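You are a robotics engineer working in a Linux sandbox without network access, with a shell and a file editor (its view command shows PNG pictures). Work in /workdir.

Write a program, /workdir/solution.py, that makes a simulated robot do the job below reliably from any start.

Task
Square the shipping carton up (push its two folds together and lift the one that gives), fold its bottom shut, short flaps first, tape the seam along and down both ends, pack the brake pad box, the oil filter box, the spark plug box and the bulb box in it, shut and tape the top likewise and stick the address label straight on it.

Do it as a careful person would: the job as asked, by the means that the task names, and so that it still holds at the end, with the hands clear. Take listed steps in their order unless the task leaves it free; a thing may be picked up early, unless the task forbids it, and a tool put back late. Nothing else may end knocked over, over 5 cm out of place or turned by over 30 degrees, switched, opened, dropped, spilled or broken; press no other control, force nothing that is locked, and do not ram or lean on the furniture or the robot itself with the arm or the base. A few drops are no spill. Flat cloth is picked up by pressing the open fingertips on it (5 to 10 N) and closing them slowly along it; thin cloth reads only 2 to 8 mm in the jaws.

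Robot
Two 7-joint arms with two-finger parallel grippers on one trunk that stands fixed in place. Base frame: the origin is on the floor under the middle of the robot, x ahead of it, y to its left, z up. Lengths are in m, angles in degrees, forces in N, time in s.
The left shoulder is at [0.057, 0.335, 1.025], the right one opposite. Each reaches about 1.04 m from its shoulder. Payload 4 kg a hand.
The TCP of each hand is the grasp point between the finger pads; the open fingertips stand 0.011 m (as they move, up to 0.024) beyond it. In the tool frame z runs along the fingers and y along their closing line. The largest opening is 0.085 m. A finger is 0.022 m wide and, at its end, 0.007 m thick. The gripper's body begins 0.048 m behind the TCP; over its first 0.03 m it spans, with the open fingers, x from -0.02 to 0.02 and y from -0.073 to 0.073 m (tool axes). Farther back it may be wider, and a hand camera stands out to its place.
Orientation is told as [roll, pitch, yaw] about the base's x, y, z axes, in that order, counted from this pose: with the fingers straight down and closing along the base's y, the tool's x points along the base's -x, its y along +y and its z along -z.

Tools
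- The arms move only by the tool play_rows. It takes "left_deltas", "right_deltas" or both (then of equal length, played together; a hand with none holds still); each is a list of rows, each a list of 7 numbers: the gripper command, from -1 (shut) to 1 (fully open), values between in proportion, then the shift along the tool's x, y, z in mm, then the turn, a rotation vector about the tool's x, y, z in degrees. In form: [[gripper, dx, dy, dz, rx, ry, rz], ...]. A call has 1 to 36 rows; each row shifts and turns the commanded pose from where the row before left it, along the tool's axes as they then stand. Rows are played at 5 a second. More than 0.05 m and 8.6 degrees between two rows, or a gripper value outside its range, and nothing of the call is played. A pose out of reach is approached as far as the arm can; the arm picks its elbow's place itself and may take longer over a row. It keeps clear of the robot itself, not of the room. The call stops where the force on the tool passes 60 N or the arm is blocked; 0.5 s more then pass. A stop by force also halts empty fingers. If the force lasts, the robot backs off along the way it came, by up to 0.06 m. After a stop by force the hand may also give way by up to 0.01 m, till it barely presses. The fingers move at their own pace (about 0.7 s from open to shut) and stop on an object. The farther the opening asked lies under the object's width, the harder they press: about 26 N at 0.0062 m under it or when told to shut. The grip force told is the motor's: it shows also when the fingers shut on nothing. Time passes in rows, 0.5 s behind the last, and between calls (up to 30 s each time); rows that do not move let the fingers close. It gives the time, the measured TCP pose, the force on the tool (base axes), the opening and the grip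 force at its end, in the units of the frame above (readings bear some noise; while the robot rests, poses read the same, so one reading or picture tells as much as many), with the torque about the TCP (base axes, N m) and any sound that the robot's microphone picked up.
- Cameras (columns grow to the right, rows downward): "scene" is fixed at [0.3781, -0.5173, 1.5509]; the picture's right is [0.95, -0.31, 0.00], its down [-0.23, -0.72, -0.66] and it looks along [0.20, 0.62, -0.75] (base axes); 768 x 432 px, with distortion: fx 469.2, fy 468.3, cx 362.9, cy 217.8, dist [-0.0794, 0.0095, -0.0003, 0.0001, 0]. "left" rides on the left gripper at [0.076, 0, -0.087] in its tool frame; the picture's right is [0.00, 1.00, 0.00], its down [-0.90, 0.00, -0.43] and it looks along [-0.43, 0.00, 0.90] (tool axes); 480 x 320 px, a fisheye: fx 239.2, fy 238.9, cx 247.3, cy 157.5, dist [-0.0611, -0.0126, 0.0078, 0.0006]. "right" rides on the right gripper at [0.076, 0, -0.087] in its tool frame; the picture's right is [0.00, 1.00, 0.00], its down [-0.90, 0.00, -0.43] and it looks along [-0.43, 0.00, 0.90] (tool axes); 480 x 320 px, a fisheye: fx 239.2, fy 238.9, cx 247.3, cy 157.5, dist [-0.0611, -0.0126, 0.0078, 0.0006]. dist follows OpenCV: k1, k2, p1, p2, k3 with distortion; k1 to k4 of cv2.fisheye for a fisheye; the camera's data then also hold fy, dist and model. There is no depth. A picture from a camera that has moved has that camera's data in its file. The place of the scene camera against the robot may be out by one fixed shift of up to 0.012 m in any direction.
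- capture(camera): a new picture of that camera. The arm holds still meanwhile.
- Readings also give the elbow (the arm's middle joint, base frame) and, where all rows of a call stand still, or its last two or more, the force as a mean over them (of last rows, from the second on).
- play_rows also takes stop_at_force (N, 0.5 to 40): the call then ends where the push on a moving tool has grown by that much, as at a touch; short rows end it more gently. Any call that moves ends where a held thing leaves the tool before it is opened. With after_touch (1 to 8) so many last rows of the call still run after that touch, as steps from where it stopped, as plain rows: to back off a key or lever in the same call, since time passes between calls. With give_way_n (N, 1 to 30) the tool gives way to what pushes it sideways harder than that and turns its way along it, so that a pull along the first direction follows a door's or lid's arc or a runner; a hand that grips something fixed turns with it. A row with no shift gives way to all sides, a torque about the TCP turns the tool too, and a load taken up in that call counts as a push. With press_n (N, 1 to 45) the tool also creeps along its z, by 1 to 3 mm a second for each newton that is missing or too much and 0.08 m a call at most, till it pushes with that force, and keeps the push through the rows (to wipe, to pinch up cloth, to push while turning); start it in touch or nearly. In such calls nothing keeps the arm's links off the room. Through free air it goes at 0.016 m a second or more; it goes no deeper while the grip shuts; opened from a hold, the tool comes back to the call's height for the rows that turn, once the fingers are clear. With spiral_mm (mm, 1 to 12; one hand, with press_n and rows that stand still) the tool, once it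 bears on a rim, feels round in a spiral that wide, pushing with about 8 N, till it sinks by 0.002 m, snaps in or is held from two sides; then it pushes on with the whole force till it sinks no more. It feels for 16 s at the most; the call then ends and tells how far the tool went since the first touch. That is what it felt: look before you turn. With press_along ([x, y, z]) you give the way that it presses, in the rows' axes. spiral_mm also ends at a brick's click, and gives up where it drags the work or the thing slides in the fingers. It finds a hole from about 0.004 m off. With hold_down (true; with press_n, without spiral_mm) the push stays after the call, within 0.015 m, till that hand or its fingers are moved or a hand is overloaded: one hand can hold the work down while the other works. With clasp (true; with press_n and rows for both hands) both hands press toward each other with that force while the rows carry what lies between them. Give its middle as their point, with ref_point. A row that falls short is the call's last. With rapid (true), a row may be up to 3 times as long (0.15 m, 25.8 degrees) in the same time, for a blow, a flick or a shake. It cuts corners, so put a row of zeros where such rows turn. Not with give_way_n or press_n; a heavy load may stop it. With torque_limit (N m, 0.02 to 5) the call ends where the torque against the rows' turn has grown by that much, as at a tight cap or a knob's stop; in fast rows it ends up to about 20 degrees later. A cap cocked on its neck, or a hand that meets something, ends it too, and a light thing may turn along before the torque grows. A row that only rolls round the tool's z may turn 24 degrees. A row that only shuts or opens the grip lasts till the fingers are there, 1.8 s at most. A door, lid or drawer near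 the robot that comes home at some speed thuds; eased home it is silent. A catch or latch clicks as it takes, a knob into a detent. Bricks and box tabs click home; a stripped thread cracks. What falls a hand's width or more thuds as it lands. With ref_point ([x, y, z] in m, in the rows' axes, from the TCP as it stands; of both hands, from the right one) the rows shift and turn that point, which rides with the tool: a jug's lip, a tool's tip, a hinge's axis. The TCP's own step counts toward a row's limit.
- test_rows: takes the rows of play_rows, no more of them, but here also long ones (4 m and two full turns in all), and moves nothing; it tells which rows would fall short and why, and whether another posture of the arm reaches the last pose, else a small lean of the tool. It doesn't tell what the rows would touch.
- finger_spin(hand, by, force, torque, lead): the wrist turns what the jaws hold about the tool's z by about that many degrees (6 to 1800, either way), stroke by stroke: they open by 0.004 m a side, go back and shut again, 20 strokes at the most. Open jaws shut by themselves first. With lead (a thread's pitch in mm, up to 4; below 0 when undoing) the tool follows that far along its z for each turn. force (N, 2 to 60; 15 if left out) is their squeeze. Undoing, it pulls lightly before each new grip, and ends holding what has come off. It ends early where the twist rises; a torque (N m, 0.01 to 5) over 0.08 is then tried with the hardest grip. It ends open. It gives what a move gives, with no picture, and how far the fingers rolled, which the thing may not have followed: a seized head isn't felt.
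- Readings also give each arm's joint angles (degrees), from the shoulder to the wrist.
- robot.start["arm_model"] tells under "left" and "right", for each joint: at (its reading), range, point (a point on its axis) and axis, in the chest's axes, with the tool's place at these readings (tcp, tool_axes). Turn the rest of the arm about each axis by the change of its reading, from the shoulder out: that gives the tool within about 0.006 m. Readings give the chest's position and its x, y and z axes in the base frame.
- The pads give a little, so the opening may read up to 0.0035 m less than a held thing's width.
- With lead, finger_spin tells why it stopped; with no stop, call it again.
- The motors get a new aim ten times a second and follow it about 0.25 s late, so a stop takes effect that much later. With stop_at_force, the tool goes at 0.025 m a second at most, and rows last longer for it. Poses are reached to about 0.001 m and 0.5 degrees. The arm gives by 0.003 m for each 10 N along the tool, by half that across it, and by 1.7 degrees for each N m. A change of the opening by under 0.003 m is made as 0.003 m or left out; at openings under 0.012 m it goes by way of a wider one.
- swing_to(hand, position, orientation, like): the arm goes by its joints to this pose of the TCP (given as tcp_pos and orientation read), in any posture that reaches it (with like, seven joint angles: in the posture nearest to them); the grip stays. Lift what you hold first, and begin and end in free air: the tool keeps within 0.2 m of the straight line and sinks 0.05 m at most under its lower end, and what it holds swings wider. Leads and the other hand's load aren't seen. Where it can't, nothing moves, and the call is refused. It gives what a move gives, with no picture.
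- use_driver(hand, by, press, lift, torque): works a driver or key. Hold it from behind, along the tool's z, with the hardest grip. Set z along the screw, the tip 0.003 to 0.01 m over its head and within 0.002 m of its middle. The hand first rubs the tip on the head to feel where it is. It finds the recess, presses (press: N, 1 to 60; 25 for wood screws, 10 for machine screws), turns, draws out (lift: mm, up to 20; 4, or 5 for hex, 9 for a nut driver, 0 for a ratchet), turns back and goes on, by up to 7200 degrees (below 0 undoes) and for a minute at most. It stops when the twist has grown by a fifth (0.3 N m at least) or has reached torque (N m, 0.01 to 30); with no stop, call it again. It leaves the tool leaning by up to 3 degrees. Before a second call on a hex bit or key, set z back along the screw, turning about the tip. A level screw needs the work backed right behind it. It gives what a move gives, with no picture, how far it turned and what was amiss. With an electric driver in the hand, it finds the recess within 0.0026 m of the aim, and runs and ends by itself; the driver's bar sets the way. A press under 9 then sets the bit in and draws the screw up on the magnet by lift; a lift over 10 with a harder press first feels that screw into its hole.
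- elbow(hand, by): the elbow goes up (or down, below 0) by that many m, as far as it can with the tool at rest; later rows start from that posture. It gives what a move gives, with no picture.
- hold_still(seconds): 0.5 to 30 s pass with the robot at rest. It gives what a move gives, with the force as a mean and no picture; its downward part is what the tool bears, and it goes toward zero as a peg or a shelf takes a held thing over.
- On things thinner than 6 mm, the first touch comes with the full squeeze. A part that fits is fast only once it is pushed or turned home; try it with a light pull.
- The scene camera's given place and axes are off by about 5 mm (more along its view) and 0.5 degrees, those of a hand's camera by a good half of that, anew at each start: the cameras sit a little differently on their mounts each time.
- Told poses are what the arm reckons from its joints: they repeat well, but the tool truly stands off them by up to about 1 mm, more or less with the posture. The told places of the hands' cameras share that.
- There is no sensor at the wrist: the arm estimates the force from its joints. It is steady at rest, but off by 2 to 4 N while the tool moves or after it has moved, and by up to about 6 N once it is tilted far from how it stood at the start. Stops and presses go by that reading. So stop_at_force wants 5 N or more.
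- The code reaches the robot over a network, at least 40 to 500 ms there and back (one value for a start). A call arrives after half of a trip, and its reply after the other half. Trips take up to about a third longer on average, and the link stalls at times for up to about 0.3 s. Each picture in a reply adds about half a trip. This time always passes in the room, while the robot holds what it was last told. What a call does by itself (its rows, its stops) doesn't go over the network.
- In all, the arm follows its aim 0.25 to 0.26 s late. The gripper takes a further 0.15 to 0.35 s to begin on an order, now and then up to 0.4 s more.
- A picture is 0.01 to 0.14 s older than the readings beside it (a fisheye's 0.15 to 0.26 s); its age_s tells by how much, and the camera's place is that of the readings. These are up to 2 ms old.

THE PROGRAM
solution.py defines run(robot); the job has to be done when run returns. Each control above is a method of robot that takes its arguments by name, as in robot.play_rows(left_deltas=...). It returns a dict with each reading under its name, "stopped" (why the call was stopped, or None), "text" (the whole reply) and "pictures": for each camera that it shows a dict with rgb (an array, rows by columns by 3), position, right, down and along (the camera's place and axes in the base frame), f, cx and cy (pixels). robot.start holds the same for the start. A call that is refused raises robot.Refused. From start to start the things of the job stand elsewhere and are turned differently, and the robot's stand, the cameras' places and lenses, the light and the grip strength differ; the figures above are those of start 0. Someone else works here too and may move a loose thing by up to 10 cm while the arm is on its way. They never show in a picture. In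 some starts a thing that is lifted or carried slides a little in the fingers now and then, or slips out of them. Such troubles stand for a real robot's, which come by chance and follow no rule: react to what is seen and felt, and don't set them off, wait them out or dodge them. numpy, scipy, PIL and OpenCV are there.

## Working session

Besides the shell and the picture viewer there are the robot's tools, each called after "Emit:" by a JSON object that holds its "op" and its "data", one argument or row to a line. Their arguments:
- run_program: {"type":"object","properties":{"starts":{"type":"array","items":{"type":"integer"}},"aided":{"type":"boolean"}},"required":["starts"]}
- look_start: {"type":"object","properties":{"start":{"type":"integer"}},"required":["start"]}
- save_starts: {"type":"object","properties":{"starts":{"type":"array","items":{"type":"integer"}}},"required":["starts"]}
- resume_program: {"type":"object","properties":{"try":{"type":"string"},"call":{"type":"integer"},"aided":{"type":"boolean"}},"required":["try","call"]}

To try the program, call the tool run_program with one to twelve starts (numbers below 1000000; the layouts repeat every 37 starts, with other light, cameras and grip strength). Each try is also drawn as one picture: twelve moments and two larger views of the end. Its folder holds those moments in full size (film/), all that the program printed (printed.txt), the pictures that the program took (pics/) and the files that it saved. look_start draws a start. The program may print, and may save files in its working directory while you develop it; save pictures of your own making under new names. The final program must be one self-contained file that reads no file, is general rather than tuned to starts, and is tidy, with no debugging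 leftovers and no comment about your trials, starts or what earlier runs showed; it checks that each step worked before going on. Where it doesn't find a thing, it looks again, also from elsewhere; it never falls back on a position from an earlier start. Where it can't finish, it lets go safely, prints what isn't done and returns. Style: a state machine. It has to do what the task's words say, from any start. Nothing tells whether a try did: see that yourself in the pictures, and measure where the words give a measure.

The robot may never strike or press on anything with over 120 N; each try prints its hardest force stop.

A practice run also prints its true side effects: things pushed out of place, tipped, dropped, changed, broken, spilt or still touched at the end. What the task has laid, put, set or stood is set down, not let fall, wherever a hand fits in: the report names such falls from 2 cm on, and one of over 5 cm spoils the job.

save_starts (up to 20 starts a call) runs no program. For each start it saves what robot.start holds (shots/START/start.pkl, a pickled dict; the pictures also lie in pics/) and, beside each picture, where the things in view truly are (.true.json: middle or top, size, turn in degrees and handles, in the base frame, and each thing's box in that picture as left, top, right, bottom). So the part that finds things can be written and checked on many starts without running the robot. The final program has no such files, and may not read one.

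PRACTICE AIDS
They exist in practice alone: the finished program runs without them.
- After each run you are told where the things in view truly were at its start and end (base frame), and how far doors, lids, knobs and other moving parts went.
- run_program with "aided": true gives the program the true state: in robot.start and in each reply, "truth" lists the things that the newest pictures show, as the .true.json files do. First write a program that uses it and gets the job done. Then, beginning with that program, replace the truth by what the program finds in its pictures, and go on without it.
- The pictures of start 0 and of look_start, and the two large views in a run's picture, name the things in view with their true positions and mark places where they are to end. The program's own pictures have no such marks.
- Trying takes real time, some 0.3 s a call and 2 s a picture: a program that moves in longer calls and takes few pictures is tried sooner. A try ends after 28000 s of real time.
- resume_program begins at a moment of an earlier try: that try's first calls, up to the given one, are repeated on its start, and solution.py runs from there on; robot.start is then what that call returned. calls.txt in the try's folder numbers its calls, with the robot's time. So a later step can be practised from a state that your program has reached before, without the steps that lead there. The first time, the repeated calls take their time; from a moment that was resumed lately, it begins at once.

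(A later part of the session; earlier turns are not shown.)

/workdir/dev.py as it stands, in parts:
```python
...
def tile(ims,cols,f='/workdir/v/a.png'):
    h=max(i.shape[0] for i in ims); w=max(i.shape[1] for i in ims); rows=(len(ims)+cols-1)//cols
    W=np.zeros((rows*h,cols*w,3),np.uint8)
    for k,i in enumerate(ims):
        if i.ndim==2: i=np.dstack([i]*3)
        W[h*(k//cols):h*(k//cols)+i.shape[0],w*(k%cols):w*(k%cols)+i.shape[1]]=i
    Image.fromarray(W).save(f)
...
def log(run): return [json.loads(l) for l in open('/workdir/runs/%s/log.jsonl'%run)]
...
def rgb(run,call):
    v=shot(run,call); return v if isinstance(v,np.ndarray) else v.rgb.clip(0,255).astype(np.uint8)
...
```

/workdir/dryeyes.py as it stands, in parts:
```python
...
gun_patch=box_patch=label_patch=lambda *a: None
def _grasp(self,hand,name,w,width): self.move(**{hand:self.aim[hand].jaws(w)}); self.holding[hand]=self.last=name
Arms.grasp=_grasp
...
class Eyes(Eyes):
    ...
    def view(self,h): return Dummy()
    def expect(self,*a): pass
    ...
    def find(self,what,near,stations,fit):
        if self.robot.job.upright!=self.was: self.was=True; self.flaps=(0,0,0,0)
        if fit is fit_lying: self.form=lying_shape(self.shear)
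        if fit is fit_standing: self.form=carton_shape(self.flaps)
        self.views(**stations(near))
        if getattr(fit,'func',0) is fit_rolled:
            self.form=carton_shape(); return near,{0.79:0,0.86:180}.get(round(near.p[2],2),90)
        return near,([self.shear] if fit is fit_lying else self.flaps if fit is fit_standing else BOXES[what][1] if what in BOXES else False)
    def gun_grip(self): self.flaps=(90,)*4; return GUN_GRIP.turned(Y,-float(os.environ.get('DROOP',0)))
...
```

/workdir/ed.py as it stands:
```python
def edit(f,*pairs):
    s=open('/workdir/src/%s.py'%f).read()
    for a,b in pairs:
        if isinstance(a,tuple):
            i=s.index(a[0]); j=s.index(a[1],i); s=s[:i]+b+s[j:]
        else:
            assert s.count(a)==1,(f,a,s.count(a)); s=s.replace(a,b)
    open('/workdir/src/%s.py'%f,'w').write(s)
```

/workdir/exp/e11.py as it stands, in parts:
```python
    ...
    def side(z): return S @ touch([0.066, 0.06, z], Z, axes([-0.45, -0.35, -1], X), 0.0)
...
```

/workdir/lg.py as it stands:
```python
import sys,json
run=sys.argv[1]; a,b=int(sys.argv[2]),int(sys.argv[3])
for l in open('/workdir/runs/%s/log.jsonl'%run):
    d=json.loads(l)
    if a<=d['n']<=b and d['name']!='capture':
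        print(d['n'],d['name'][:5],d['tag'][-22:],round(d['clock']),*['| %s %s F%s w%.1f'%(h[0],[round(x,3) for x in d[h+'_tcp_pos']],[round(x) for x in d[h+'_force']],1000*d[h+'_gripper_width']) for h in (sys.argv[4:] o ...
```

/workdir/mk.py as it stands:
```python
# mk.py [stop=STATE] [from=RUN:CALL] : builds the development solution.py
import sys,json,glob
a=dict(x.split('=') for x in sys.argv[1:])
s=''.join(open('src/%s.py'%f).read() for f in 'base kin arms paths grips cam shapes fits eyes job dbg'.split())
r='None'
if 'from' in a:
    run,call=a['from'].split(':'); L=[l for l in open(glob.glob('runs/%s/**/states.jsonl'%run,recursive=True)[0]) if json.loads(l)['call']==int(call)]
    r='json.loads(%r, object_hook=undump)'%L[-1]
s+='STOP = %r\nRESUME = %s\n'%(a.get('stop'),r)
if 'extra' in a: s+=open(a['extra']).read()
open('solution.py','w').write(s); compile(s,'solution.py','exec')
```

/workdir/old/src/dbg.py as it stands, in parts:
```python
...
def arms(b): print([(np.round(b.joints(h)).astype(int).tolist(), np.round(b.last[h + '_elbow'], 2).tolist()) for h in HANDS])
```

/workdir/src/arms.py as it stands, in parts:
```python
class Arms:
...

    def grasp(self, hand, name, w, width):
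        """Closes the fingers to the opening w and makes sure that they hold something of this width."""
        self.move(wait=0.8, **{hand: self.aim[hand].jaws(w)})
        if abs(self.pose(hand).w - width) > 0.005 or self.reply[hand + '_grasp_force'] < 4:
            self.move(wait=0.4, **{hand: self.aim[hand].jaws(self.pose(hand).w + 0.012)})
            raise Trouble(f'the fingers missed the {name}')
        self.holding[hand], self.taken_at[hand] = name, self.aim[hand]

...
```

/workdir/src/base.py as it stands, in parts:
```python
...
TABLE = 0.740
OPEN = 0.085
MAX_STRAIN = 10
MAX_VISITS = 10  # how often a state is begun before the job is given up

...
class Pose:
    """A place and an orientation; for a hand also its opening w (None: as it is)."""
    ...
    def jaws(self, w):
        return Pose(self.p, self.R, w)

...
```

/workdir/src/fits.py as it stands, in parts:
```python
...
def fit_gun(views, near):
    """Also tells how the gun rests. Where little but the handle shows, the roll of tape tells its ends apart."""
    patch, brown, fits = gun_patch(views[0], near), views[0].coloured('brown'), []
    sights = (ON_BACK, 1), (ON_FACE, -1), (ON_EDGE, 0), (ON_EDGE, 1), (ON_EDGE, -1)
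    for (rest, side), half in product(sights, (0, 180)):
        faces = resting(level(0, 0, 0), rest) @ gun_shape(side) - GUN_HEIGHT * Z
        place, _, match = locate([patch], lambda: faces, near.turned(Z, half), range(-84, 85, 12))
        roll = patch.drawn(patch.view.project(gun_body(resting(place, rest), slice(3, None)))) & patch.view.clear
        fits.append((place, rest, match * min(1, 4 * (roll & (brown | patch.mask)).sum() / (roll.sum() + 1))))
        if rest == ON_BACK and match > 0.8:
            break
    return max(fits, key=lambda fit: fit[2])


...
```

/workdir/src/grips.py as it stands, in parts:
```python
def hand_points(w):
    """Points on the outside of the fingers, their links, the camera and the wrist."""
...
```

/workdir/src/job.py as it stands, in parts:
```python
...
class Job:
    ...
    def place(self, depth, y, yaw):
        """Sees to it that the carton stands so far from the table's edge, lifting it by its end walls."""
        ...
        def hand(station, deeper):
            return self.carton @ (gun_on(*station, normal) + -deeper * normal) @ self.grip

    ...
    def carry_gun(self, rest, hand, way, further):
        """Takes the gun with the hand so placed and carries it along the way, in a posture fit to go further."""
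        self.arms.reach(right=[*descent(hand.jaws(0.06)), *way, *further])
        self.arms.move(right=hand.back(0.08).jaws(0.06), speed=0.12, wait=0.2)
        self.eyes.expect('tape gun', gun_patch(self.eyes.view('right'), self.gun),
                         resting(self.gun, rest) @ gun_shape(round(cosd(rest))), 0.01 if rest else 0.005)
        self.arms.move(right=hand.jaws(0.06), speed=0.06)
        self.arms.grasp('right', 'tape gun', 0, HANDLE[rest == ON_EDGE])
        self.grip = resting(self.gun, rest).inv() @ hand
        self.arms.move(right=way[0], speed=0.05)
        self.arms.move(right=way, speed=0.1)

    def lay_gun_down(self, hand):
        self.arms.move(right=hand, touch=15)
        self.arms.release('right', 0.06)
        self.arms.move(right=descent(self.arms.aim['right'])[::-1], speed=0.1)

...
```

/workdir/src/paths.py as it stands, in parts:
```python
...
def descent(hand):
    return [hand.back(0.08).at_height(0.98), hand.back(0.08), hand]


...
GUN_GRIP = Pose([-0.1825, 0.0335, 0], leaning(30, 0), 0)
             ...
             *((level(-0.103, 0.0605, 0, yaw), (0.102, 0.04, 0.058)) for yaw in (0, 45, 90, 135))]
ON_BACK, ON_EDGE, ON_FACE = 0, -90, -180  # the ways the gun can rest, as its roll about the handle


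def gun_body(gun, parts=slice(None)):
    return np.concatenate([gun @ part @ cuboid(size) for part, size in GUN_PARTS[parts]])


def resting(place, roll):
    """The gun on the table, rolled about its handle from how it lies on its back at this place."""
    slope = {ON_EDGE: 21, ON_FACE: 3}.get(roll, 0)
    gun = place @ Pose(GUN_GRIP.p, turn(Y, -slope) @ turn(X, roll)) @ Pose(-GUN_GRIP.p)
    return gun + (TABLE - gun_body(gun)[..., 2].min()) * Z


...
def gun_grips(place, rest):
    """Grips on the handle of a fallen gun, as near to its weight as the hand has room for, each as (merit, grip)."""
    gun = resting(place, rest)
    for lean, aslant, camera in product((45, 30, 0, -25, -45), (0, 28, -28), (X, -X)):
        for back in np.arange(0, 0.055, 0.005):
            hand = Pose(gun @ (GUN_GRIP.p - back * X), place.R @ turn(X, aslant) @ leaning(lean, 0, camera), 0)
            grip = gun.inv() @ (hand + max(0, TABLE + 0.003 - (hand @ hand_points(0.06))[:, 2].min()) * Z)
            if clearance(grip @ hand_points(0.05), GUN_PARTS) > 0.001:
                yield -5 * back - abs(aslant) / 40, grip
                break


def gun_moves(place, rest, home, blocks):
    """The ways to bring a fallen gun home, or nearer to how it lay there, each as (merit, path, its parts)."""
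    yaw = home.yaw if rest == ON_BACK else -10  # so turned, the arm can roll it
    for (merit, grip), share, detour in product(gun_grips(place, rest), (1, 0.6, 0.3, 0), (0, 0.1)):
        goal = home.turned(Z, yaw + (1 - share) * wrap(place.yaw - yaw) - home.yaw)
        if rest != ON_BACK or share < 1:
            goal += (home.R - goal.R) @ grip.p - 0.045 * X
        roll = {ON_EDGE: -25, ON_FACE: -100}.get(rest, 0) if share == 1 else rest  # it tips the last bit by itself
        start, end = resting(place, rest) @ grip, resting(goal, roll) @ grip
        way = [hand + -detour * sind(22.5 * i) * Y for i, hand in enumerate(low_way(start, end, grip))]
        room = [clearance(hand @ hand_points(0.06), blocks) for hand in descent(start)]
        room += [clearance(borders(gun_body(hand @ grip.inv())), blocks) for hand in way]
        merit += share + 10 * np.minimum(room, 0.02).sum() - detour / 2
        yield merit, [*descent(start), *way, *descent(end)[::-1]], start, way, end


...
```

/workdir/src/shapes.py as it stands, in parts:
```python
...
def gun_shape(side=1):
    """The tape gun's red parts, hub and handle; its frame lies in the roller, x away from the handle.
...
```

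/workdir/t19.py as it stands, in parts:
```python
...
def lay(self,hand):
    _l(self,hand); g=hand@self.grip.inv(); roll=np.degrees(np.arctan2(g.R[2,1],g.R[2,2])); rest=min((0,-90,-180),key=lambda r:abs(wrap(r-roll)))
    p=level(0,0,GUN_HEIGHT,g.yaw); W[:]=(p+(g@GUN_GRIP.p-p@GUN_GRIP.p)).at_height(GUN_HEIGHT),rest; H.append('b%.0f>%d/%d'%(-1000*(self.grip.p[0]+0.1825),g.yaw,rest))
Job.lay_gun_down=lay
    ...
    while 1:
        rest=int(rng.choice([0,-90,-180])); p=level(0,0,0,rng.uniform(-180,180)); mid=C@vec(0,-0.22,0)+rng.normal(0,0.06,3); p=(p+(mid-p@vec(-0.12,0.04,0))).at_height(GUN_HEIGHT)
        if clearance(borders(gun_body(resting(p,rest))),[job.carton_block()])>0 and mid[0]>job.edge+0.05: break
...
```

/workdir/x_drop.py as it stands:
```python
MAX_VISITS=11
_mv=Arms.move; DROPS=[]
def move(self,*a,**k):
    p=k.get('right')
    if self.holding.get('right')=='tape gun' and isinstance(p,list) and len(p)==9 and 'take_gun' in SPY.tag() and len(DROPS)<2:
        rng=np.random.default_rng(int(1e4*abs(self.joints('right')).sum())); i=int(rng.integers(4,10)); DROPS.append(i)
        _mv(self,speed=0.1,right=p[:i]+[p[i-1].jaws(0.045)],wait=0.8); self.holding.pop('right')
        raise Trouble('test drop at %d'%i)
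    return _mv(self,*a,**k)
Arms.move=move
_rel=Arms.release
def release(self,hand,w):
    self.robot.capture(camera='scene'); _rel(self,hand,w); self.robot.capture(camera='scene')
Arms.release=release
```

```bash
cd /workdir && python3 lg.py 070_start36 124 139 right | cut -c1-200; python3 lg.py 070_start13 112 116 right| cut -c1-200; cat > t.py <<'E'
from dev import *
ims=[]
for s,lo,hi in ((36,100,140),(1,150,165)):
    run='070_start%d'%s
    for d in log(run):
        if d['name']=='capture' and d['kw']['camera']=='scene' and lo<d['n']<hi:
            ims.append(rgb(run,d['n'])[112:,240:720]); print(d['n'],[(t['centre'],t['yaw'],t['tilt'],t['handles']) for t in d['truth'] if 'gun' in t['name']])
ims+=[rgb('070_start32',c) for c in (104,110)]+[rgb('070_start1',100)]
tile(ims,3); print(len(ims))
E
python3 t.py
```

```text
124 swing un:1538/carry_gun:1353 282 | r [0.502, -0.437, 0.98] F[1, 2, -1] w85.3 
125 play_ un:1538/carry_gun:1353 284 | r [0.503, -0.436, 0.98] F[1, 2, -1] w60.5 
126 play_ un:1538/carry_gun:1354 286 | r [0.503, -0.436, 0.823] F[1, 1, -2] w60.5 
128 play_ un:1538/carry_gun:1357 288 | r [0.555, -0.414, 0.767] F[0, -1, 0] w60.5 
129 play_ un:1538/carry_gun:1358 290 | r [0.555, -0.414, 0.767] F[0, 0, -1] w22.0 
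130 play_ un:1538/carry_gun:1360 292 | r [0.554, -0.415, 0.808] F[1, 0, -7] w22.0 
131 play_ un:1538/carry_gun:1361 296 | r [0.596, -0.39, 0.861] F[0, 3, -8] w22.0 
132 play_ 1539/lay_gun_down:1364 298 | r [0.597, -0.389, 0.823] F[0, 1, -2] w22.0 
134 play_ 1539/lay_gun_down:1365 300 | r [0.597, -0.389, 0.822] F[0, 2, -1] w60.7 
136 play_ 1539/lay_gun_down:1366 304 | r [0.533, -0.438, 0.98] F[4, 2, -6] w62.5 
137 swing heck_gun:1532/gun:1174 312 | r [0.494, -0.438, 0.991] F[0, -1, -2] w60.7 thud, thud, thud
138 play_ heck_gun:1532/gun:1174 314 | r [0.494, -0.438, 0.991] F[0, 0, -2] w85.3 
113 play_ un:1538/carry_gun:1357 250 | r [0.841, -0.199, 0.791] F[1, -1, 0] w60.7 
114 play_ un:1538/carry_gun:1358 252 | r [0.841, -0.199, 0.791] F[2, -1, 2] w43.9 
115 play_ un:1538/carry_gun:1358 254 | r [0.841, -0.199, 0.791] F[-1, -2, 0] w56.1 
116 play_ work:1707/recover:1680 255 | r [0.841, -0.199, 0.791] F[0, -2, 0] w56.1 
115 [([0.639, -0.397, 0.805], -10.0, 100, [[0.547, -0.378, 0.822]])]
117 [([0.63, -0.403, 0.797], -17.0, 90, [[0.539, -0.375, 0.799]])]
133 [([0.637, -0.397, 0.806], -11.0, 100, [[0.546, -0.377, 0.822]])]
135 [([0.631, -0.404, 0.798], -19.0, 90, [[0.541, -0.373, 0.802]])]
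159 [([0.66, -0.429, 0.79], -10.0, 25, [[0.566, -0.428, 0.798]])]
161 [([0.659, -0.44, 0.781], -10.0, 13, [[0.565, -0.441, 0.797]])]
9
```

View /workdir/v/a.png

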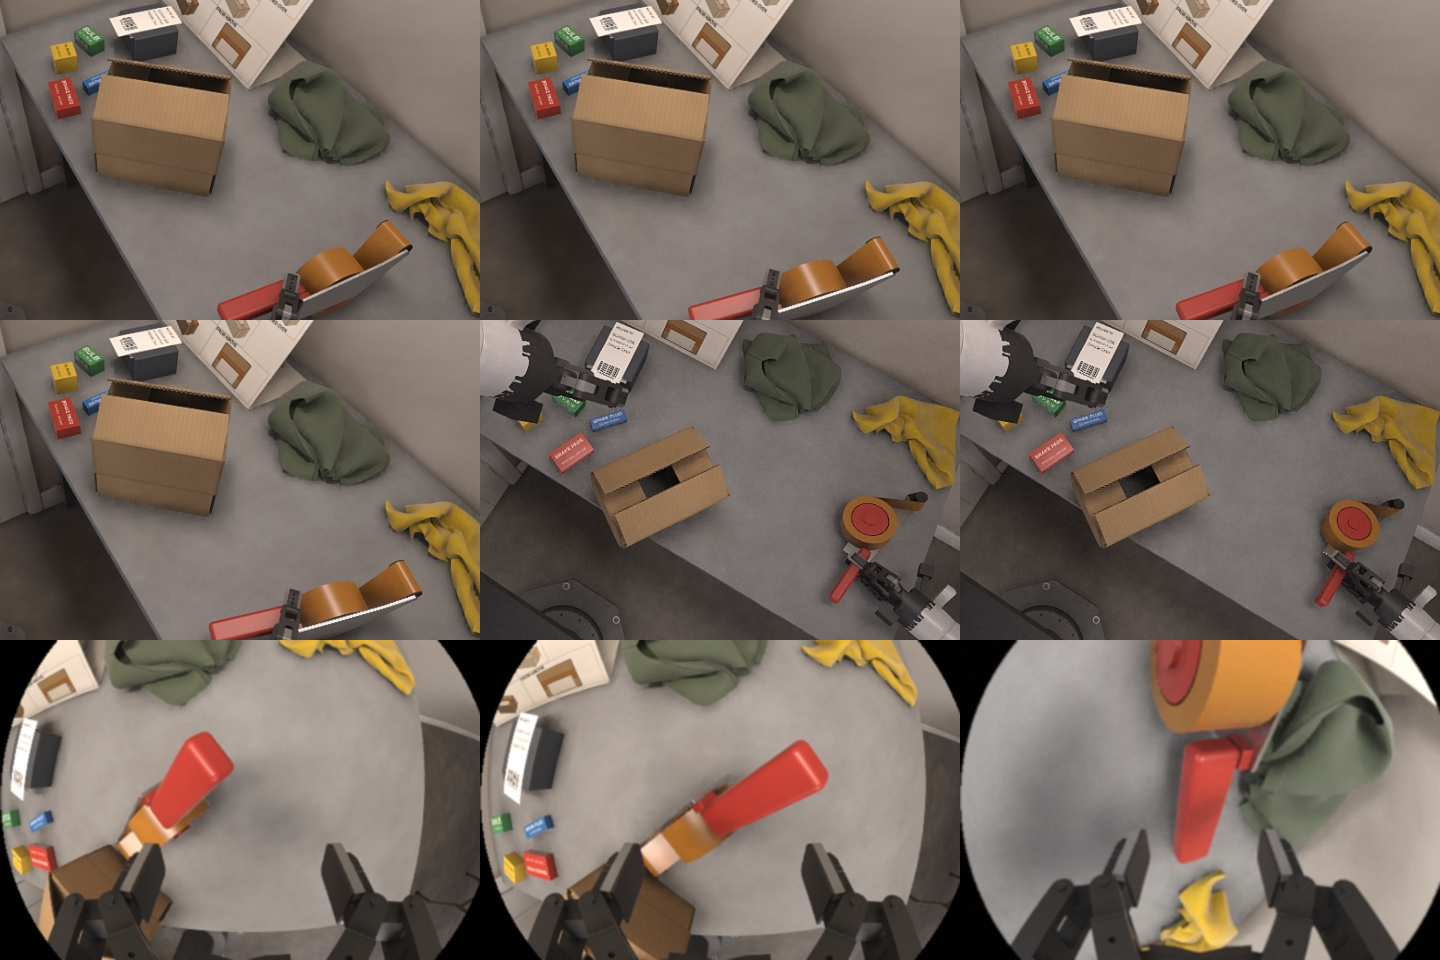

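```bash
cd /workdir && cat > e1.py <<'E'
from ed import *
edit('paths',(("ON_BACK, ON_EDGE, ON_FACE =","def gun_body"),'''# How the gun can rest, as its roll about the handle and its slope; and how it is set down to tip onto the next side.
ON_BACK, ON_EDGE, ON_NOSE, ON_FACE = (0, 0), (-90, 21), (-90, -50), (-180, 3)
RIGHTING = {ON_FACE: (-105, 20), ON_EDGE: (-40, 16), ON_NOSE: (-40, 16), ON_BACK: ON_BACK}


'''),
(("def resting","    gun = place @ Pose(GUN_GRIP.p, turn"),'''def resting(place, rest):
    """The gun on the table, turned about its grip from how it lies on its back at this place."""
    roll, slope = rest
'''),
(("        roll = {ON_EDGE: -25","        way = [hand + -detour"),'''        start, end = resting(place, rest) @ grip, resting(goal, RIGHTING[rest] if share == 1 else rest) @ grip
        openings = [w for w in (0.05, 0.06, 0.07, OPEN) if (end @ hand_points(w))[:, 2].min() > TABLE]
        if not openings:
            continue
'''),("start, way, end\n","start, way, end.jaws(max(openings))\n"),
("- detour / 2\n","- detour / 2 + 5 * max(openings)\n"))
edit('fits',("(ON_EDGE, 0), (ON_EDGE, 1), (ON_EDGE, -1)","(ON_EDGE, 0), (ON_EDGE, 1), (ON_NOSE, 0)"))
edit('arms',("name, w, width):","name, w, width, play=0.005):"),("- width) > 0.005","- width) > play"))
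edit('job',(("        self.eyes.expect('tape gun'","        self.arms.move(right=hand.jaws(0.06)"),'''        if rest == ON_BACK:
            self.eyes.expect('tape gun', gun_patch(self.eyes.view('right'), self.gun), self.gun @ gun_shape())
'''),("HANDLE[rest == ON_EDGE])","0.033, play=0.016)  # the handle, taken flat or across its corners"),
("release('right', 0.06)","release('right', hand.w or 0.06)"))
edit('base',("MAX_VISITS = 10","MAX_VISITS = 12"))
E
python3 e1.py
sed -i 's/else False)$/else ON_BACK)/' dryeyes.py
sed -i "s/rest=min((0,-90,-180),key=lambda r:abs(wrap(r-roll)))/rest=min(RIGHTING,key=lambda r:abs(wrap(r[0]-roll))+abs(r[1]-57*g.R[2,0])\/3)/; s/rest=int(rng.choice(\[0,-90,-180\]))/rest=list(RIGHTING)[rng.integers(4)]/; s/%d\/%d'%(-1000/%d%s'%(-1000/" t19.py
for s in 1 2; do timeout 560 python3 t19.py $s 18 > d$s.txt 2>&1 & done; wait; cat d1.txt d2.txt | cut -c1-170
```

```text
Traceback (most recent call last):
  File "/workdir/t19.py", line 22, in <module>
    if job.check_gun()!=job.check_gun: break
       ~~~~~~~~~~~~~^^
  File "<string>", line 327, in check_gun
  File "<string>", line 147, in carry_gun
TypeError: _grasp() got an unexpected keyword argument 'play'
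Traceback (most recent call last):
  File "/workdir/t19.py", line 22, in <module>
    if job.check_gun()!=job.check_gun: break
       ~~~~~~~~~~~~~^^
  File "<string>", line 327, in check_gun
  File "<string>", line 147, in carry_gun
TypeError: _grasp() got an unexpected keyword argument 'play'
```

```bash
cd /workdir && sed -i 's/name,w,width):/name,w,width,play=0):/' dryeyes.py; for s in 1 2; do timeout 560 python3 t19.py $s 18 > d$s.txt 2>&1 & done; wait; cat d1.txt d2.txt | sed 's/(-90, 21)/E/g; s/(-90, -50)/N/g; s/(-180, 3)/F/g; s/(0, 0)/B/g' | tr -d "'" | cut -c1-170
```

```text
17 [ 0.86 -0.23] 162 N [b15>-10B, b0>13B] carton 0.041  table 0.004 4s 
32 [ 0.88 -0.26] 118 E [b25>-9B, b-0>8B] carton 0.044  table 0.004 5s 
32 [ 0.71 -0.27] 14 B [b-0>8B] carton -0.006 :327/carry_gun:142 table 0.004 2s 
4 [ 0.79 -0.23] -132 E [b45>-95E, b15>-10B, b-0>21B] carton 0.044  table 0.003 12s 
0 [ 0.84 -0.08] -79 B [b5>-33B, b-0>-3B] carton 0.012  table 0.003 8s 
3 [ 0.69 -0.21] 15 N [b25>0N, b25>-6N, b25>-8N, b25>-9N, b25>-9N, b25>-9N, b25>-9N] carton -0.020 :327/carry_gun:146 table 0.142 21s LOOP
10 [ 0.72 -0.25] 4 N [b25>-4N, b20>-9B, b-0>-3B] carton 0.022  table 0.002 7s 
18 [ 0.76 -0.13] -81 E [b5>-38E, b5>-10B, b-0>-8B] carton -0.069 :327/carry_gun:146 table 0.003 10s 
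17 [ 0.75 -0.13] 32 B [b5>13B] carton 0.013  table 0.004 2s 
15 [ 0.74 -0.34] 48 N [b25>13N, b25>0N, b25>-6N, b25>-8N, b25>-9N, b25>-9N, b25>-9N] carton 0.045  table 0.142 19s LOOP
3 [ 0.67 -0.32] 16 E [b5>-10B, b-0>-22B] carton 0.039  table 0.003 4s 
5 [ 0.84 -0.18] -154 E [b45>-67E, b5>-9B, b-0>0B] carton 0.045  table 0.003 8s 
28 [ 0.72 -0.4 ] 122 F [b-0>42F, b-0>-9E, b5>-10B, b-0>-13B] carton 0.045  table 0.002 10s 
21 [ 0.65 -0.28] 0 B [b-0>-17B] carton 0.021  table 0.004 2s 
9 [ 0.74 -0.26] 2 F [b0>-10E, b5>-10B, b-0>-28B] carton 0.041  table 0.002 6s 
29 [ 0.94 -0.23] -135 N [b25>-9B, b-0>25B] carton 0.035  table 0.001 10s 
31 [ 0.82 -0.38] 123 B [b0>49B, b-0>0B] carton 0.045  table 0.003 7s 
8 [ 0.68 -0.21] 8 B [b-0>-5B] carton -0.034 :327/carry_gun:146 table 0.004 2s 
30 [ 0.72 -0.32] -73 E [b5>-10B, b-0>-2B] carton 0.044  table 0.003 4s 
30 [ 0.83 -0.16] -112 N [b15>-10B, b-0>-2B] carton 0.019  table 0.003 4s 
11 [ 0.79 -0.2 ] -126 N [b15>-10B, b-0>11B] carton -0.015 :327/carry_gun:142 table 0.003 4s 
8 [ 0.96 -0.33] 153 E [] carton 0.045  table 0.229 6s FAIL [(check_gun, 325)] the tape gun is out of reach
17 [ 0.82 -0.22] 69 E [b15>-10B, b-0>13B] carton 0.042  table 0.003 4s 
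18 [ 0.9  -0.27] -166 E [] carton 0.045  table 0.228 7s FAIL [(check_gun, 325)] the tape gun is out of reach
3 [ 0.78 -0.03] -41 E [b20>-10B, b-0>-22B] carton -0.078 :327/carry_gun:150 table 0.002 5s 
30 [ 0.82 -0.18] -109 B [b5>-45B, b-0>-2B] carton 0.014  table 0.004 11s 
15 [ 0.75 -0.35] 120 F [b-1>-10E, b5>-10B, b-0>2B] carton 0.036  table 0.003 7s 
0 [ 0.8  -0.21] 1 N [b25>-5N, b20>-10B, b-0>-3B] carton -0.000 :327/carry_gun:142 table 0.002 6s 
22 [ 0.64 -0.27] 2 B [b0>13B] carton 0.017  table 0.004 2s 
22 [ 0.82 -0.22] -165 B [b0>-57B, b-0>13B] carton 0.017  table 0.003 8s 
20 [ 0.74 -0.22] -104 E [b45>-76E, b5>-10B, b-0>9B] carton 0.002 :327/carry_gun:146 table 0.004 7s 
0 [ 0.89 -0.19] 147 E [b44>-10B, b-0>-3B] carton 0.045  table 0.003 6s 
36 [ 0.9  -0.33] 97 N [b5>-10B, b-0>26B] carton 0.044  table 0.003 6s 
4 [ 0.77 -0.28] 41 B [b-0>21B] carton 0.026  table 0.004 2s 
36 [ 0.77 -0.35] 105 E [b45>36E, b5>-9B, b-0>26B] carton 0.044  table 0.003 8s 
14 [ 0.8  -0.28] 21 B [b-0>-15B] carton 0.020  table 0.004 3s 
```

```bash
cd /workdir && cat > e1.py <<'E'
from ed import *
edit('paths',("(45, 30, 0, -25, -45)","(45, 30, 10, -10, -25, -45)"),("merit += share + 10","merit += share + (share == 1) + 10"))
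E
python3 e1.py; for s in 1 3; do timeout 560 python3 t19.py $s 18 > d$s.txt 2>&1 & done; wait; cat d1.txt d3.txt | sed 's/(-90, 21)/E/g; s/(-90, -50)/N/g; s/(-180, 3)/F/g; s/(0, 0)/B/g' | tr -d "'" | cut -c1-170 | grep "LOOP\|FAIL\|carton -0.0[3-9]"; sed -i 's/MAX_VISITS=11/MAX_VISITS=12/' x_drop.py; python3 mk.py stop=tape extra=x_drop.py
```

```text
18 [ 0.76 -0.13] -81 E [b10>-10B, b-0>-8B] carton -0.067 :327/carry_gun:146 table 0.003 10s 
3 [ 0.82 -0.07] -54 E [b10>-10B, b-0>-22B] carton -0.034 :327/carry_gun:146 table 0.003 10s 
```

```bash
cd /workdir && cat > e1.py <<'E'
from ed import *
edit('paths',("for hand in descent(start)]\n","for hand in descent(start)] * 4\n"))
E
python3 e1.py; python3 mk.py stop=tape extra=x_drop.py; sed -n '/^GUN_GRIP/,/^def by_roller/p' src/paths.py
```

```text
GUN_GRIP = Pose([-0.1825, 0.0335, 0], leaning(30, 0), 0)
GUN_HEIGHT = TABLE + 0.029
GUN_PARTS = [(Pose([0, 0, 0]), (0.024, 0.024, 0.058)), (Pose([-0.147, 0.0335, 0]), (0.294, *HANDLE)),
             (Pose([-0.135, 0.036, -0.027]), (0.094, 0.05, 0.004)),
             *((level(-0.103, 0.0605, 0, yaw), (0.102, 0.04, 0.058)) for yaw in (0, 45, 90, 135))]
# How the gun can rest, as its roll about the handle and its slope; and how it is set down to tip onto the next side.
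ON_BACK, ON_EDGE, ON_NOSE, ON_FACE = (0, 0), (-90, 21), (-90, -50), (-180, 3)
RIGHTING = {ON_FACE: (-105, 20), ON_EDGE: (-40, 16), ON_NOSE: (-40, 16), ON_BACK: ON_BACK}


def gun_body(gun, parts=slice(None)):
    return np.concatenate([gun @ part @ cuboid(size) for part, size in GUN_PARTS[parts]])


def resting(place, rest):
    """The gun on the table, turned about its grip from how it lies on its back at this place."""
    roll, slope = rest
    gun = place @ Pose(GUN_GRIP.p, turn(Y, -slope) @ turn(X, roll)) @ Pose(-GUN_GRIP.p)
    return gun + (TABLE - gun_body(gun)[..., 2].min()) * Z


def low_way(start, end, grip):
    """The hand's way between two poses that keeps the gun close over the table, from where it cannot fall far."""
    return [hand + (TABLE + 0.04 - gun_body(hand @ grip.inv())[..., 2].min()) * Z
            for hand in (start, *between(start, end, 8))]


def gun_grips(place, rest):
    """Grips on the handle of a fallen gun, as near to its weight as the hand has room for, each as (merit, grip)."""
    gun = resting(place, rest)
    for lean, aslant, camera in product((45, 30, 10, -10, -25, -45), (0, 28, -28), (X, -X)):
        for back in np.arange(0, 0.055, 0.005):
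            hand = Pose(gun @ (GUN_GRIP.p - back * X), place.R @ turn(X, aslant) @ leaning(lean, 0, camera), 0)
            grip = gun.inv() @ (hand + max(0, TABLE + 0.003 - (hand @ hand_points(0.06))[:, 2].min()) * Z)
            if clearance(grip @ hand_points(0.05), GUN_PARTS) > 0.001:
                yield -5 * back - abs(aslant) / 40, grip
                break


def gun_moves(place, rest, home, blocks):
    """The ways to bring a fallen gun home, or nearer to how it lay there, each as (merit, path, its parts)."""
    yaw = home.yaw if rest == ON_BACK else -10  # so turned, the arm can roll it
    for (merit, grip), share, detour in product(gun_grips(place, rest), (1, 0.6, 0.3, 0), (0, 0.1)):
        goal = home.turned(Z, yaw + (1 - share) * wrap(place.yaw - yaw) - home.yaw)
        if rest != ON_BACK or share < 1:
            goal += (home.R - goal.R) @ grip.p - 0.045 * X
        start, end = resting(place, rest) @ grip, resting(goal, RIGHTING[rest] if share == 1 else rest) @ grip
        openings = [w for w in (0.05, 0.06, 0.07, OPEN) if (end @ hand_points(w))[:, 2].min() > TABLE]
        if not openings:
            continue
        way = [hand + -detour * sind(22.5 * i) * Y for i, hand in enumerate(low_way(start, end, grip))]
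        room = [clearance(hand @ hand_points(0.06), blocks) for hand in descent(start)] * 4
        room += [clearance(borders(gun_body(hand @ grip.inv())), blocks) for hand in way]
        merit += share + (share == 1) + 10 * np.minimum(room, 0.02).sum() - detour / 2 + 5 * max(openings)
        yield merit, [*descent(start), *way, *descent(end)[::-1]], start, way, end.jaws(max(openings))


def by_roller(grip, seen):
```

Emit:
{"op": "run_program", "data": {
  "starts": [9,13,17,32,36],
  "aided": true
}}

```text
start 9: the program ran to its end; ended at 423 s after 222 calls; force stops 0; side effects: pk gun is still touched; picture: runs/071_start9/film.png
truly, at the start (base frame, m): shipping carton middle [0.586, 0.041, 0.742], turned -96.0 degrees; brake pad box middle [0.507, 0.235, 0.755], turned -69.0 degrees; shipping carton inside top [0.544, 0.045, 0.818], turned -96.0 degrees; oil filter box middle [0.509, 0.357, 0.764], turned -127.0 degrees; spark plug box middle [0.609, 0.214, 0.753], turned 168.0 degrees; bulb box middle [0.606, 0.368, 0.759], turned -118.0 degrees; address label middle [0.778, 0.213, 0.815], turned -120.0 degrees; shipping carton back bottom flap middle [0.484, -0.099, 0.751], turned to 0.0 degrees (shut 90.0, open 0.0); shipping carton right bottom flap middle [0.484, -0.134, 0.744], turned to -0.0 degrees (shut 90.0, open 0.0); shipping carton front bottom flap middle [0.5, 0.05, 0.742], turned to 0.0 degrees (shut 90.0, open 0.0); shipping carton left bottom flap middle [0.508, 0.085, 0.748], turned to 0.0 degrees (shut 90.0, open 0.0); shipping carton back wall middle [0.57, -0.108, 0.751], turned to 178.0 degrees (shut 90.0, open 0.0); shipping carton right wall middle [0.566, -0.143, 0.744], turned to 2.0 degrees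 (shut 90.0, open 0.0); shipping carton left wall middle [0.59, 0.076, 0.748], turned to 2.0 degrees (shut 90.0, open 0.0); shipping carton back top flap middle [0.656, -0.117, 0.751], turned to 0.0 degrees (shut 90.0, open 0.0); shipping carton right top flap middle [0.648, -0.152, 0.744], turned to -0.0 degrees (shut 90.0, open 0.0)
truly, at the end (base frame, m): shipping carton middle [0.561, -0.136, 0.864], turned -42.0 degrees; brake pad box middle [0.507, 0.235, 0.755], turned -69.0 degrees; oil filter box middle [0.509, 0.357, 0.764], turned -127.0 degrees; spark plug box middle [0.648, 0.273, 0.753], turned 166.0 degrees; bulb box middle [0.606, 0.368, 0.759], turned -118.0 degrees; address label middle [0.778, 0.213, 0.815], turned -120.0 degrees; red tape gun middle [0.792, -0.241, 0.932], turned 39.0 degrees; shipping carton right wall middle [0.695, -0.153, 0.864], turned to 89.9 degrees (shut 90.0, open 0.0); shipping carton right bottom flap middle [0.667, -0.128, 0.91], turned to 86.9 degrees (shut 90.0, open 0.0); shipping carton right top flap middle [0.695, -0.153, 0.782], turned to -0.0 degrees (shut 90.0, open 0.0); shipping carton front bottom flap middle [0.58, -0.114, 0.937], turned to 49.5 degrees (shut 90.0, open 0.0); shipping carton back bottom flap middle [0.644, -0.043, 0.937], turned to 49.7 degrees (shut 90.0, open 0.0); shipping carton left bottom flap middle [0.558, -0.029, 0.91], turned to 86.9 degrees (shut 90.0, open 0.0); shipping carton back wall middle [0.664, -0.021, 0.864], turned to 90.1 degrees (shut 90.0, open 0.0); shipping carton left wall middle [0.529, -0.003, 0.864], turned to 89.9 degrees (shut 90.0, open 0.0); green work shorts middle [0.951, -0.116, 0.77], its own corners (two of the hem, then the upper outer ends)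 [[0.902, -0.107, 0.741], [0.906, -0.218, 0.741], [1.024, -0.239, 0.744], [1.048, -0.098, 0.743]], the middle of its top edge [0.974, -0.196, 0.741], 19% lying open
truly, parts that move: shipping carton back bottom flap turns from 90 (shut) to 0 (open) degrees: 0 at the start, 0 to 90.3 on the way, 49.7 at the end; shipping carton right bottom flap turns from 90 (shut) to 0 (open) degrees: -0 at the start, -0 to 95.9 on the way, 86.9 at the end; shipping carton front bottom flap turns from 90 (shut) to 0 (open) degrees: 0 at the start, 0 to 90.3 on the way, 49.5 at the end; shipping carton left bottom flap turns from 90 (shut) to 0 (open) degrees: 0 at the start, 0 to 104.8 on the way, 86.9 at the end; shipping carton back wall turns from 90 (shut) to 0 (open) degrees: 178 at the start, 46.8 to 178 on the way, 90.1 at the end; shipping carton right wall turns from 90 (shut) to 0 (open) degrees: 2 at the start, 2 to 133.2 on the way, 89.9 at the end; shipping carton left wall turns from 90 (shut) to 0 (open) degrees: 2 at the start, 2 to 133.2 on the way, 89.9 at the end; shipping carton back top flap turns from 90 (shut) to 0 (open) degrees: 0 at the start, 0 to 2 on the way, 1.5 at the end
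take_gun: test drop at 4
take_gun: test drop at 4

start 13: the program ran to its end; ended at 589 s after 273 calls; force stops 0; side effects: ws shorts is still touched; picture: runs/071_start13/film.png
truly, at the start (base frame, m): brake pad box middle [0.539, 0.234, 0.755], turned -45.0 degrees; shipping carton inside top [0.602, 0.035, 0.818], turned -94.0 degrees; oil filter box middle [0.569, 0.355, 0.764], turned -72.0 degrees; spark plug box middle [0.646, 0.238, 0.753], turned -91.0 degrees; bulb box middle [0.655, 0.356, 0.759], turned -89.0 degrees; address label middle [0.819, 0.282, 0.815], turned -73.0 degrees; shipping carton back bottom flap middle [0.548, -0.112, 0.751], turned to 0.0 degrees (shut 90.0, open 0.0); shipping carton front bottom flap middle [0.558, 0.038, 0.742], turned to 0.0 degrees (shut 90.0, open 0.0); shipping carton right bottom flap middle [0.55, -0.147, 0.744], turned to -0.0 degrees (shut 90.0, open 0.0); shipping carton left bottom flap middle [0.564, 0.073, 0.748], turned to 0.0 degrees (shut 90.0, open 0.0); door middle [0.051, 0.522, 0.999], turned to 0.0 degrees (shut 0.0, open 100.0)
truly, at the end (base frame, m): shipping carton middle [0.539, -0.097, 0.864], turned -38.0 degrees; brake pad box middle [0.539, 0.234, 0.755], turned -45.0 degrees; oil filter box middle [0.569, 0.355, 0.764], turned -72.0 degrees; spark plug box middle [0.646, 0.238, 0.753], turned -91.0 degrees; bulb box middle [0.655, 0.356, 0.759], turned -89.0 degrees; address label middle [0.819, 0.282, 0.815], turned -73.0 degrees; red tape gun middle [0.892, -0.128, 0.769], turned -96.0 degrees; green work shorts middle [1.008, -0.115, 0.769], its own corners (two of the hem, then the upper outer ends) [[0.957, -0.105, 0.741], [0.959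, -0.222, 0.742], [1.077, -0.24, 0.743], [1.102, -0.099, 0.742]], the middle of its top edge [1.026, -0.197, 0.741], 18% lying open; shipping carton right top flap middle [0.673, -0.105, 0.782], turned to 1.3 degrees (shut 90.0, open 0.0); shipping carton right wall middle [0.674, -0.105, 0.864], turned to 89.9 degrees (shut 90.0, open 0.0); shipping carton right bottom flap middle [0.644, -0.082, 0.91], turned to 86.9 degrees (shut 90.0, open 0.0); shipping carton back top flap middle [0.632, 0.023, 0.778], turned to 1.3 degrees (shut 90.0, open 0.0); shipping carton back wall middle [0.633, 0.024, 0.864], turned to 90.1 degrees (shut 90.0, open 0.0); carton leaflet middle [1.027, 0.235, 0.873], turned -89.0 degrees; shipping carton back bottom flap middle [0.615, 0.001, 0.937], turned to 49.6 degrees (shut 90.0, open 0.0); shipping carton front top flap middle [0.539, -0.097, 0.778], turned to 0.6 degrees (shut 90.0, open 0.0)
truly, parts that move: shipping carton back bottom flap turns from 90 (shut) to 0 (open) degrees: 0 at the start, 0 to 90.3 on the way, 49.6 at the end; shipping carton front bottom flap turns from 90 (shut) to 0 (open) degrees: 0 at the start, 0 to 90.3 on the way, 49.4 at the end; shipping carton right bottom flap turns from 90 (shut) to 0 (open) degrees: -0 at the start, -0 to 94.5 on the way, 86.9 at the end; shipping carton left bottom flap turns from 90 (shut) to 0 (open) degrees: 0 at the start, 0 to 104.6 on the way, 86.9 at the end; door turns from 0 (shut) to 100 (open) degrees: 0 at the start, 0 to 0 on the way, 0 at the end; shipping carton left wall turns from 90 (shut) to 0 (open) degrees: 2 at the start, 2 to 133.2 on the way, 89.9 at the end; shipping carton left top flap turns from 90 (shut) to 0 (open) degrees: 0 at the start,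 0 to 0 on the way, 0 at the end; shipping carton front top flap turns from 90 (shut) to 0 (open) degrees: 0 at the start, -1.1 to 1.9 on the way, 0.6 at the end
take_gun: test drop at 8
take_gun: test drop at 6
check_gun: the fingers missed the tape gun
check_gun: the fingers missed the tape gun
check_gun: the fingers missed the tape gun
check_gun: the fingers missed the tape gun
check_gun: the fingers missed the tape gun
check_gun: the fingers missed the tape gun
check_gun: the fingers missed the tape gun
check_gun: the fingers missed the tape gun
Not done: the job from the step "check gun" on.

start 17: the program ran to its end; ended at 657 s after 280 calls; force stops 0; side effects: pk gun is still touched; picture: runs/071_start17/film.png
truly, at the start (base frame, m): brake pad box middle [0.486, 0.294, 0.755], turned -82.0 degrees; shipping carton inside top [0.544, 0.125, 0.818], turned -89.0 degrees; oil filter box middle [0.538, 0.4, 0.764], turned -90.0 degrees; spark plug box middle [0.618, 0.328, 0.753], turned -128.0 degrees; bulb box middle [0.618, 0.432, 0.759], turned -69.0 degrees; address label middle [0.765, 0.344, 0.815], turned -69.0 degrees; shipping carton back bottom flap middle [0.504, -0.026, 0.751], turned to 0.0 degrees (shut 90.0, open 0.0); shipping carton right bottom flap middle [0.508, -0.061, 0.744], turned to -0.0 degrees (shut 90.0, open 0.0); shipping carton front bottom flap middle [0.5, 0.124, 0.742], turned to 0.0 degrees (shut 90.0, open 0.0); label feeder middle [0.767, 0.345, 0.777], turned -69.0 degrees; shipping carton left bottom flap middle [0.503, 0.159, 0.748], turned to 0.0 degrees (shut 90.0, open 0.0); shipping carton back wall middle [0.59, -0.024, 0.751], turned to 178.0 degrees (shut 90.0, open 0.0);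 shipping carton right wall middle [0.591, -0.06, 0.744], turned to 2.0 degrees (shut 90.0, open 0.0); shipping carton left wall middle [0.586, 0.161, 0.748], turned to 2.0 degrees (shut 90.0, open 0.0)
truly, at the end (base frame, m): shipping carton middle [0.562, -0.064, 0.864], turned -39.0 degrees; brake pad box middle [0.486, 0.294, 0.755], turned -82.0 degrees; shipping carton inside top [0.61, -0.004, 0.906], turned -39.0 degrees; oil filter box middle [0.538, 0.4, 0.764], turned -90.0 degrees; spark plug box middle [0.618, 0.328, 0.753], turned -128.0 degrees; bulb box middle [0.618, 0.432, 0.759], turned -69.0 degrees; address label middle [0.765, 0.344, 0.815], turned -69.0 degrees; red tape gun middle [0.798, -0.155, 1.005], turned -136.0 degrees; shipping carton right bottom flap middle [0.667, -0.05, 0.91], turned to 86.9 degrees (shut 90.0, open 0.0); shipping carton right wall middle [0.697, -0.074, 0.864], turned to 89.9 degrees (shut 90.0, open 0.0); shipping carton back bottom flap middle [0.64, 0.033, 0.936], turned to 49.7 degrees (shut 90.0, open 0.0); shipping carton left bottom flap middle [0.552, 0.042, 0.91], turned to 86.9 degrees (shut 90.0, open 0.0); shipping carton front bottom flap middle [0.58, -0.042, 0.936], turned to 50.0 degrees (shut 90.0, open 0.0); shipping carton right top flap middle [0.696, -0.074, 0.781], turned to 1.3 degrees (shut 90.0, open 0.0); shipping carton left wall middle [0.522, 0.065, 0.864], turned to 89.9 degrees (shut 90.0, open 0.0); shipping carton back wall middle [0.658, 0.056, 0.864], turned to 90.1 degrees (shut 90.0, open 0.0)
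truly, parts that move: shipping carton back bottom flap turns from 90 (shut) to 0 (open) degrees: 0 at the start, 0 to 90.3 on the way, 49.7 at the end; shipping carton right bottom flap turns from 90 (shut) to 0 (open) degrees: -0 at the start, -0 to 92.7 on the way, 86.9 at the end; shipping carton front bottom flap turns from 90 (shut) to 0 (open) degrees: 0 at the start, 0 to 90.3 on the way, 50 at the end; shipping carton left bottom flap turns from 90 (shut) to 0 (open) degrees: 0 at the start, 0 to 104.8 on the way, 86.9 at the end; shipping carton back wall turns from 90 (shut) to 0 (open) degrees: 178 at the start, 46.8 to 178 on the way, 90.1 at the end; shipping carton right wall turns from 90 (shut) to 0 (open) degrees: 2 at the start, 2 to 133.2 on the way, 89.9 at the end; shipping carton left wall turns from 90 (shut) to 0 (open) degrees: 2 at the start, 2 to 133.2 on the way, 89.9 at the end; shipping carton right top flap turns from 90 (shut) to 0 (open) degrees: -0 at the start, -0 to 1.7 on the way, 1.3 at the end
take_gun: test drop at 5
check_gun: the tape gun is not to be seen
check_gun: the fingers missed the tape gun
check_gun: the tape gun slipped out of the fingers
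take_gun: test drop at 6

start 32: the program ran to its end; ended at 338 s after 174 calls; force stops 0; side effects: pk gun on the floor; picture: runs/071_start32/film.png
truly, at the start (base frame, m): brake pad box middle [0.64, 0.22, 0.755], turned 91.0 degrees; shipping carton inside top [0.649, 0.027, 0.818], turned -100.0 degrees; oil filter box middle [0.615, 0.332, 0.764], turned -112.0 degrees; spark plug box middle [0.722, 0.204, 0.753], turned -71.0 degrees; bulb box middle [0.719, 0.377, 0.759], turned -81.0 degrees; address label middle [0.861, 0.202, 0.815], turned -108.0 degrees; shipping carton back bottom flap middle [0.58, -0.113, 0.751], turned to 0.0 degrees (shut 90.0, open 0.0); door middle [0.101, 0.522, 0.999], turned to 0.0 degrees (shut 0.0, open 100.0); shipping carton right bottom flap middle [0.577, -0.148, 0.744], turned to -0.0 degrees (shut 90.0, open 0.0); shipping carton left bottom flap middle [0.616, 0.069, 0.748], turned to 0.0 degrees (shut 90.0, open 0.0)
truly, at the end (base frame, m): shipping carton middle [0.543, -0.087, 0.864], turned -45.0 degrees; brake pad box middle [0.64, 0.22, 0.755], turned 91.0 degrees; oil filter box middle [0.615, 0.332, 0.764], turned -112.0 degrees; spark plug box middle [0.722, 0.204, 0.753], turned -71.0 degrees; bulb box middle [0.719, 0.377, 0.759], turned -81.0 degrees; address label middle [0.861, 0.202, 0.815], turned -108.0 degrees
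truly, parts that move: shipping carton back bottom flap turns from 90 (shut) to 0 (open) degrees: 0 at the start, 0 to 90.3 on the way, 49.9 at the end; door turns from 0 (shut) to 100 (open) degrees: 0 at the start, 0 to 0 on the way, 0 at the end; shipping carton right bottom flap turns from 90 (shut) to 0 (open) degrees: -0 at the start, -0 to 91.6 on the way, 86.9 at the end; shipping carton left bottom flap turns from 90 (shut) to 0 (open) degrees: 0 at the start, 0 to 104.5 on the way, 86.9 at the end; shipping carton right top flap turns from 90 (shut) to 0 (open) degrees: -0 at the start, -0 to 1.1 on the way, 1.1 at the end; shipping carton back top flap turns from 90 (shut) to 0 (open) degrees: 0 at the start, 0 to 1.8 on the way, 1.2 at the end; shipping carton right wall turns from 90 (shut) to 0 (open) degrees: 2 at the start, 2 to 132.8 on the way, 90 at the end; shipping carton back wall turns from 90 (shut) to 0 (open) degrees: 178 at the start, 47.2 to 178 on the way, 90 at the end
take_gun: test drop at 6
check_gun: the tape gun slipped out of the fingers
check_gun: the work is out of the right arm's reach
check_gun: the work is out of the right arm's reach
check_gun: the work is out of the right arm's reach
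check_gun: the work is out of the right arm's reach
check_gun: the work is out of the right arm's reach
check_gun: the work is out of the right arm's reach
check_gun: the work is out of the right arm's reach
check_gun: the work is out of the right arm's reach
check_gun: the work is out of the right arm's reach
check_gun: the work is out of the right arm's reach
Not done: the job from the step "check gun" on.

start 36: the program ran to its end; ended at 488 s after 257 calls; force stops 0; side effects: pk gun on the floor; picture: runs/071_start36/film.png
truly, at the start (base frame, m): shipping carton middle [0.573, 0.015, 0.742], turned -94.0 degrees; brake pad box middle [0.486, 0.195, 0.755], turned -101.0 degrees; shipping carton inside top [0.531, 0.018, 0.818], turned -94.0 degrees; oil filter box middle [0.536, 0.306, 0.764], turned -102.0 degrees; spark plug box middle [0.582, 0.203, 0.753], turned -176.0 degrees; bulb box middle [0.617, 0.34, 0.759], turned -80.0 degrees; address label middle [0.742, 0.281, 0.815], turned -100.0 degrees; shipping carton back bottom flap middle [0.476, -0.128, 0.751], turned to 0.0 degrees (shut 90.0, open 0.0); shipping carton front bottom flap middle [0.487, 0.022, 0.742], turned to 0.0 degrees (shut 90.0, open 0.0); shipping carton left bottom flap middle [0.493, 0.056, 0.748], turned to 0.0 degrees (shut 90.0, open 0.0); shipping carton right bottom flap middle [0.478, -0.163, 0.744], turned to -0.0 degrees (shut 90.0, open 0.0); shipping carton back wall middle [0.562, -0.134, 0.751], turned to 178.0 degrees (shut 90.0, open 0.0); shipping carton left wall middle [0.576, 0.05, 0.748], turned to 2.0 degrees (shut 90.0, open 0.0); shipping carton right wall middle [0.56, -0.169, 0.744], turned to 2.0 degrees (shut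 90.0, open 0.0); shipping carton back top flap middle [0.648, -0.14, 0.751], turned to 0.0 degrees (shut 90.0, open 0.0); shipping carton front top flap middle [0.659, 0.009, 0.742], turned to 0.0 degrees (shut 90.0, open 0.0)
truly, at the end (base frame, m): shipping carton middle [0.565, -0.146, 0.864], turned -41.0 degrees; brake pad box middle [0.486, 0.195, 0.755], turned -101.0 degrees; shipping carton inside top [0.616, -0.089, 0.906], turned -41.0 degrees; oil filter box middle [0.536, 0.306, 0.764], turned -102.0 degrees; spark plug box middle [0.582, 0.203, 0.753], turned -176.0 degrees; bulb box middle [0.617, 0.34, 0.759], turned -80.0 degrees; address label middle [0.742, 0.281, 0.815], turned -100.0 degrees
truly, parts that move: shipping carton back bottom flap turns from 90 (shut) to 0 (open) degrees: 0 at the start, 0 to 90.3 on the way, 47.4 at the end; shipping carton front bottom flap turns from 90 (shut) to 0 (open) degrees: 0 at the start, 0 to 90.3 on the way, 49 at the end; shipping carton left bottom flap turns from 90 (shut) to 0 (open) degrees: 0 at the start, 0 to 108 on the way, 86.9 at the end; shipping carton right bottom flap turns from 90 (shut) to 0 (open) degrees: -0 at the start, -0 to 99.4 on the way, 86.8 at the end; shipping carton back wall turns from 90 (shut) to 0 (open) degrees: 178 at the start, 46.4 to 178 on the way, 90.2 at the end; shipping carton left wall turns from 90 (shut) to 0 (open) degrees: 2 at the start, 2 to 133.6 on the way, 89.8 at the end; shipping carton right wall turns from 90 (shut) to 0 (open) degrees: 2 at the start, 2 to 133.6 on the way, 89.8 at the end; shipping carton back top flap turns from 90 (shut) to 0 (open) degrees: 0 at the start, -0.1 to 11.4 on the way, 1.4 at the end
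take_gun: test drop at 7
check_gun: the fingers missed the tape gun
check_gun: the tape gun slipped out of the fingers
check_gun: the tape gun is not to be seen
check_gun: the tape gun is not to be seen
check_gun: the tape gun is not to be seen
check_gun: the tape gun is not to be seen
check_gun: the tape gun is not to be seen
check_gun: the tape gun is not to be seen
check_gun: the tape gun is not to be seen
check_gun: the tape gun is not to be seen
check_gun: the tape gun is not to be seen
Not done: the job from the step "check gun" on.
```

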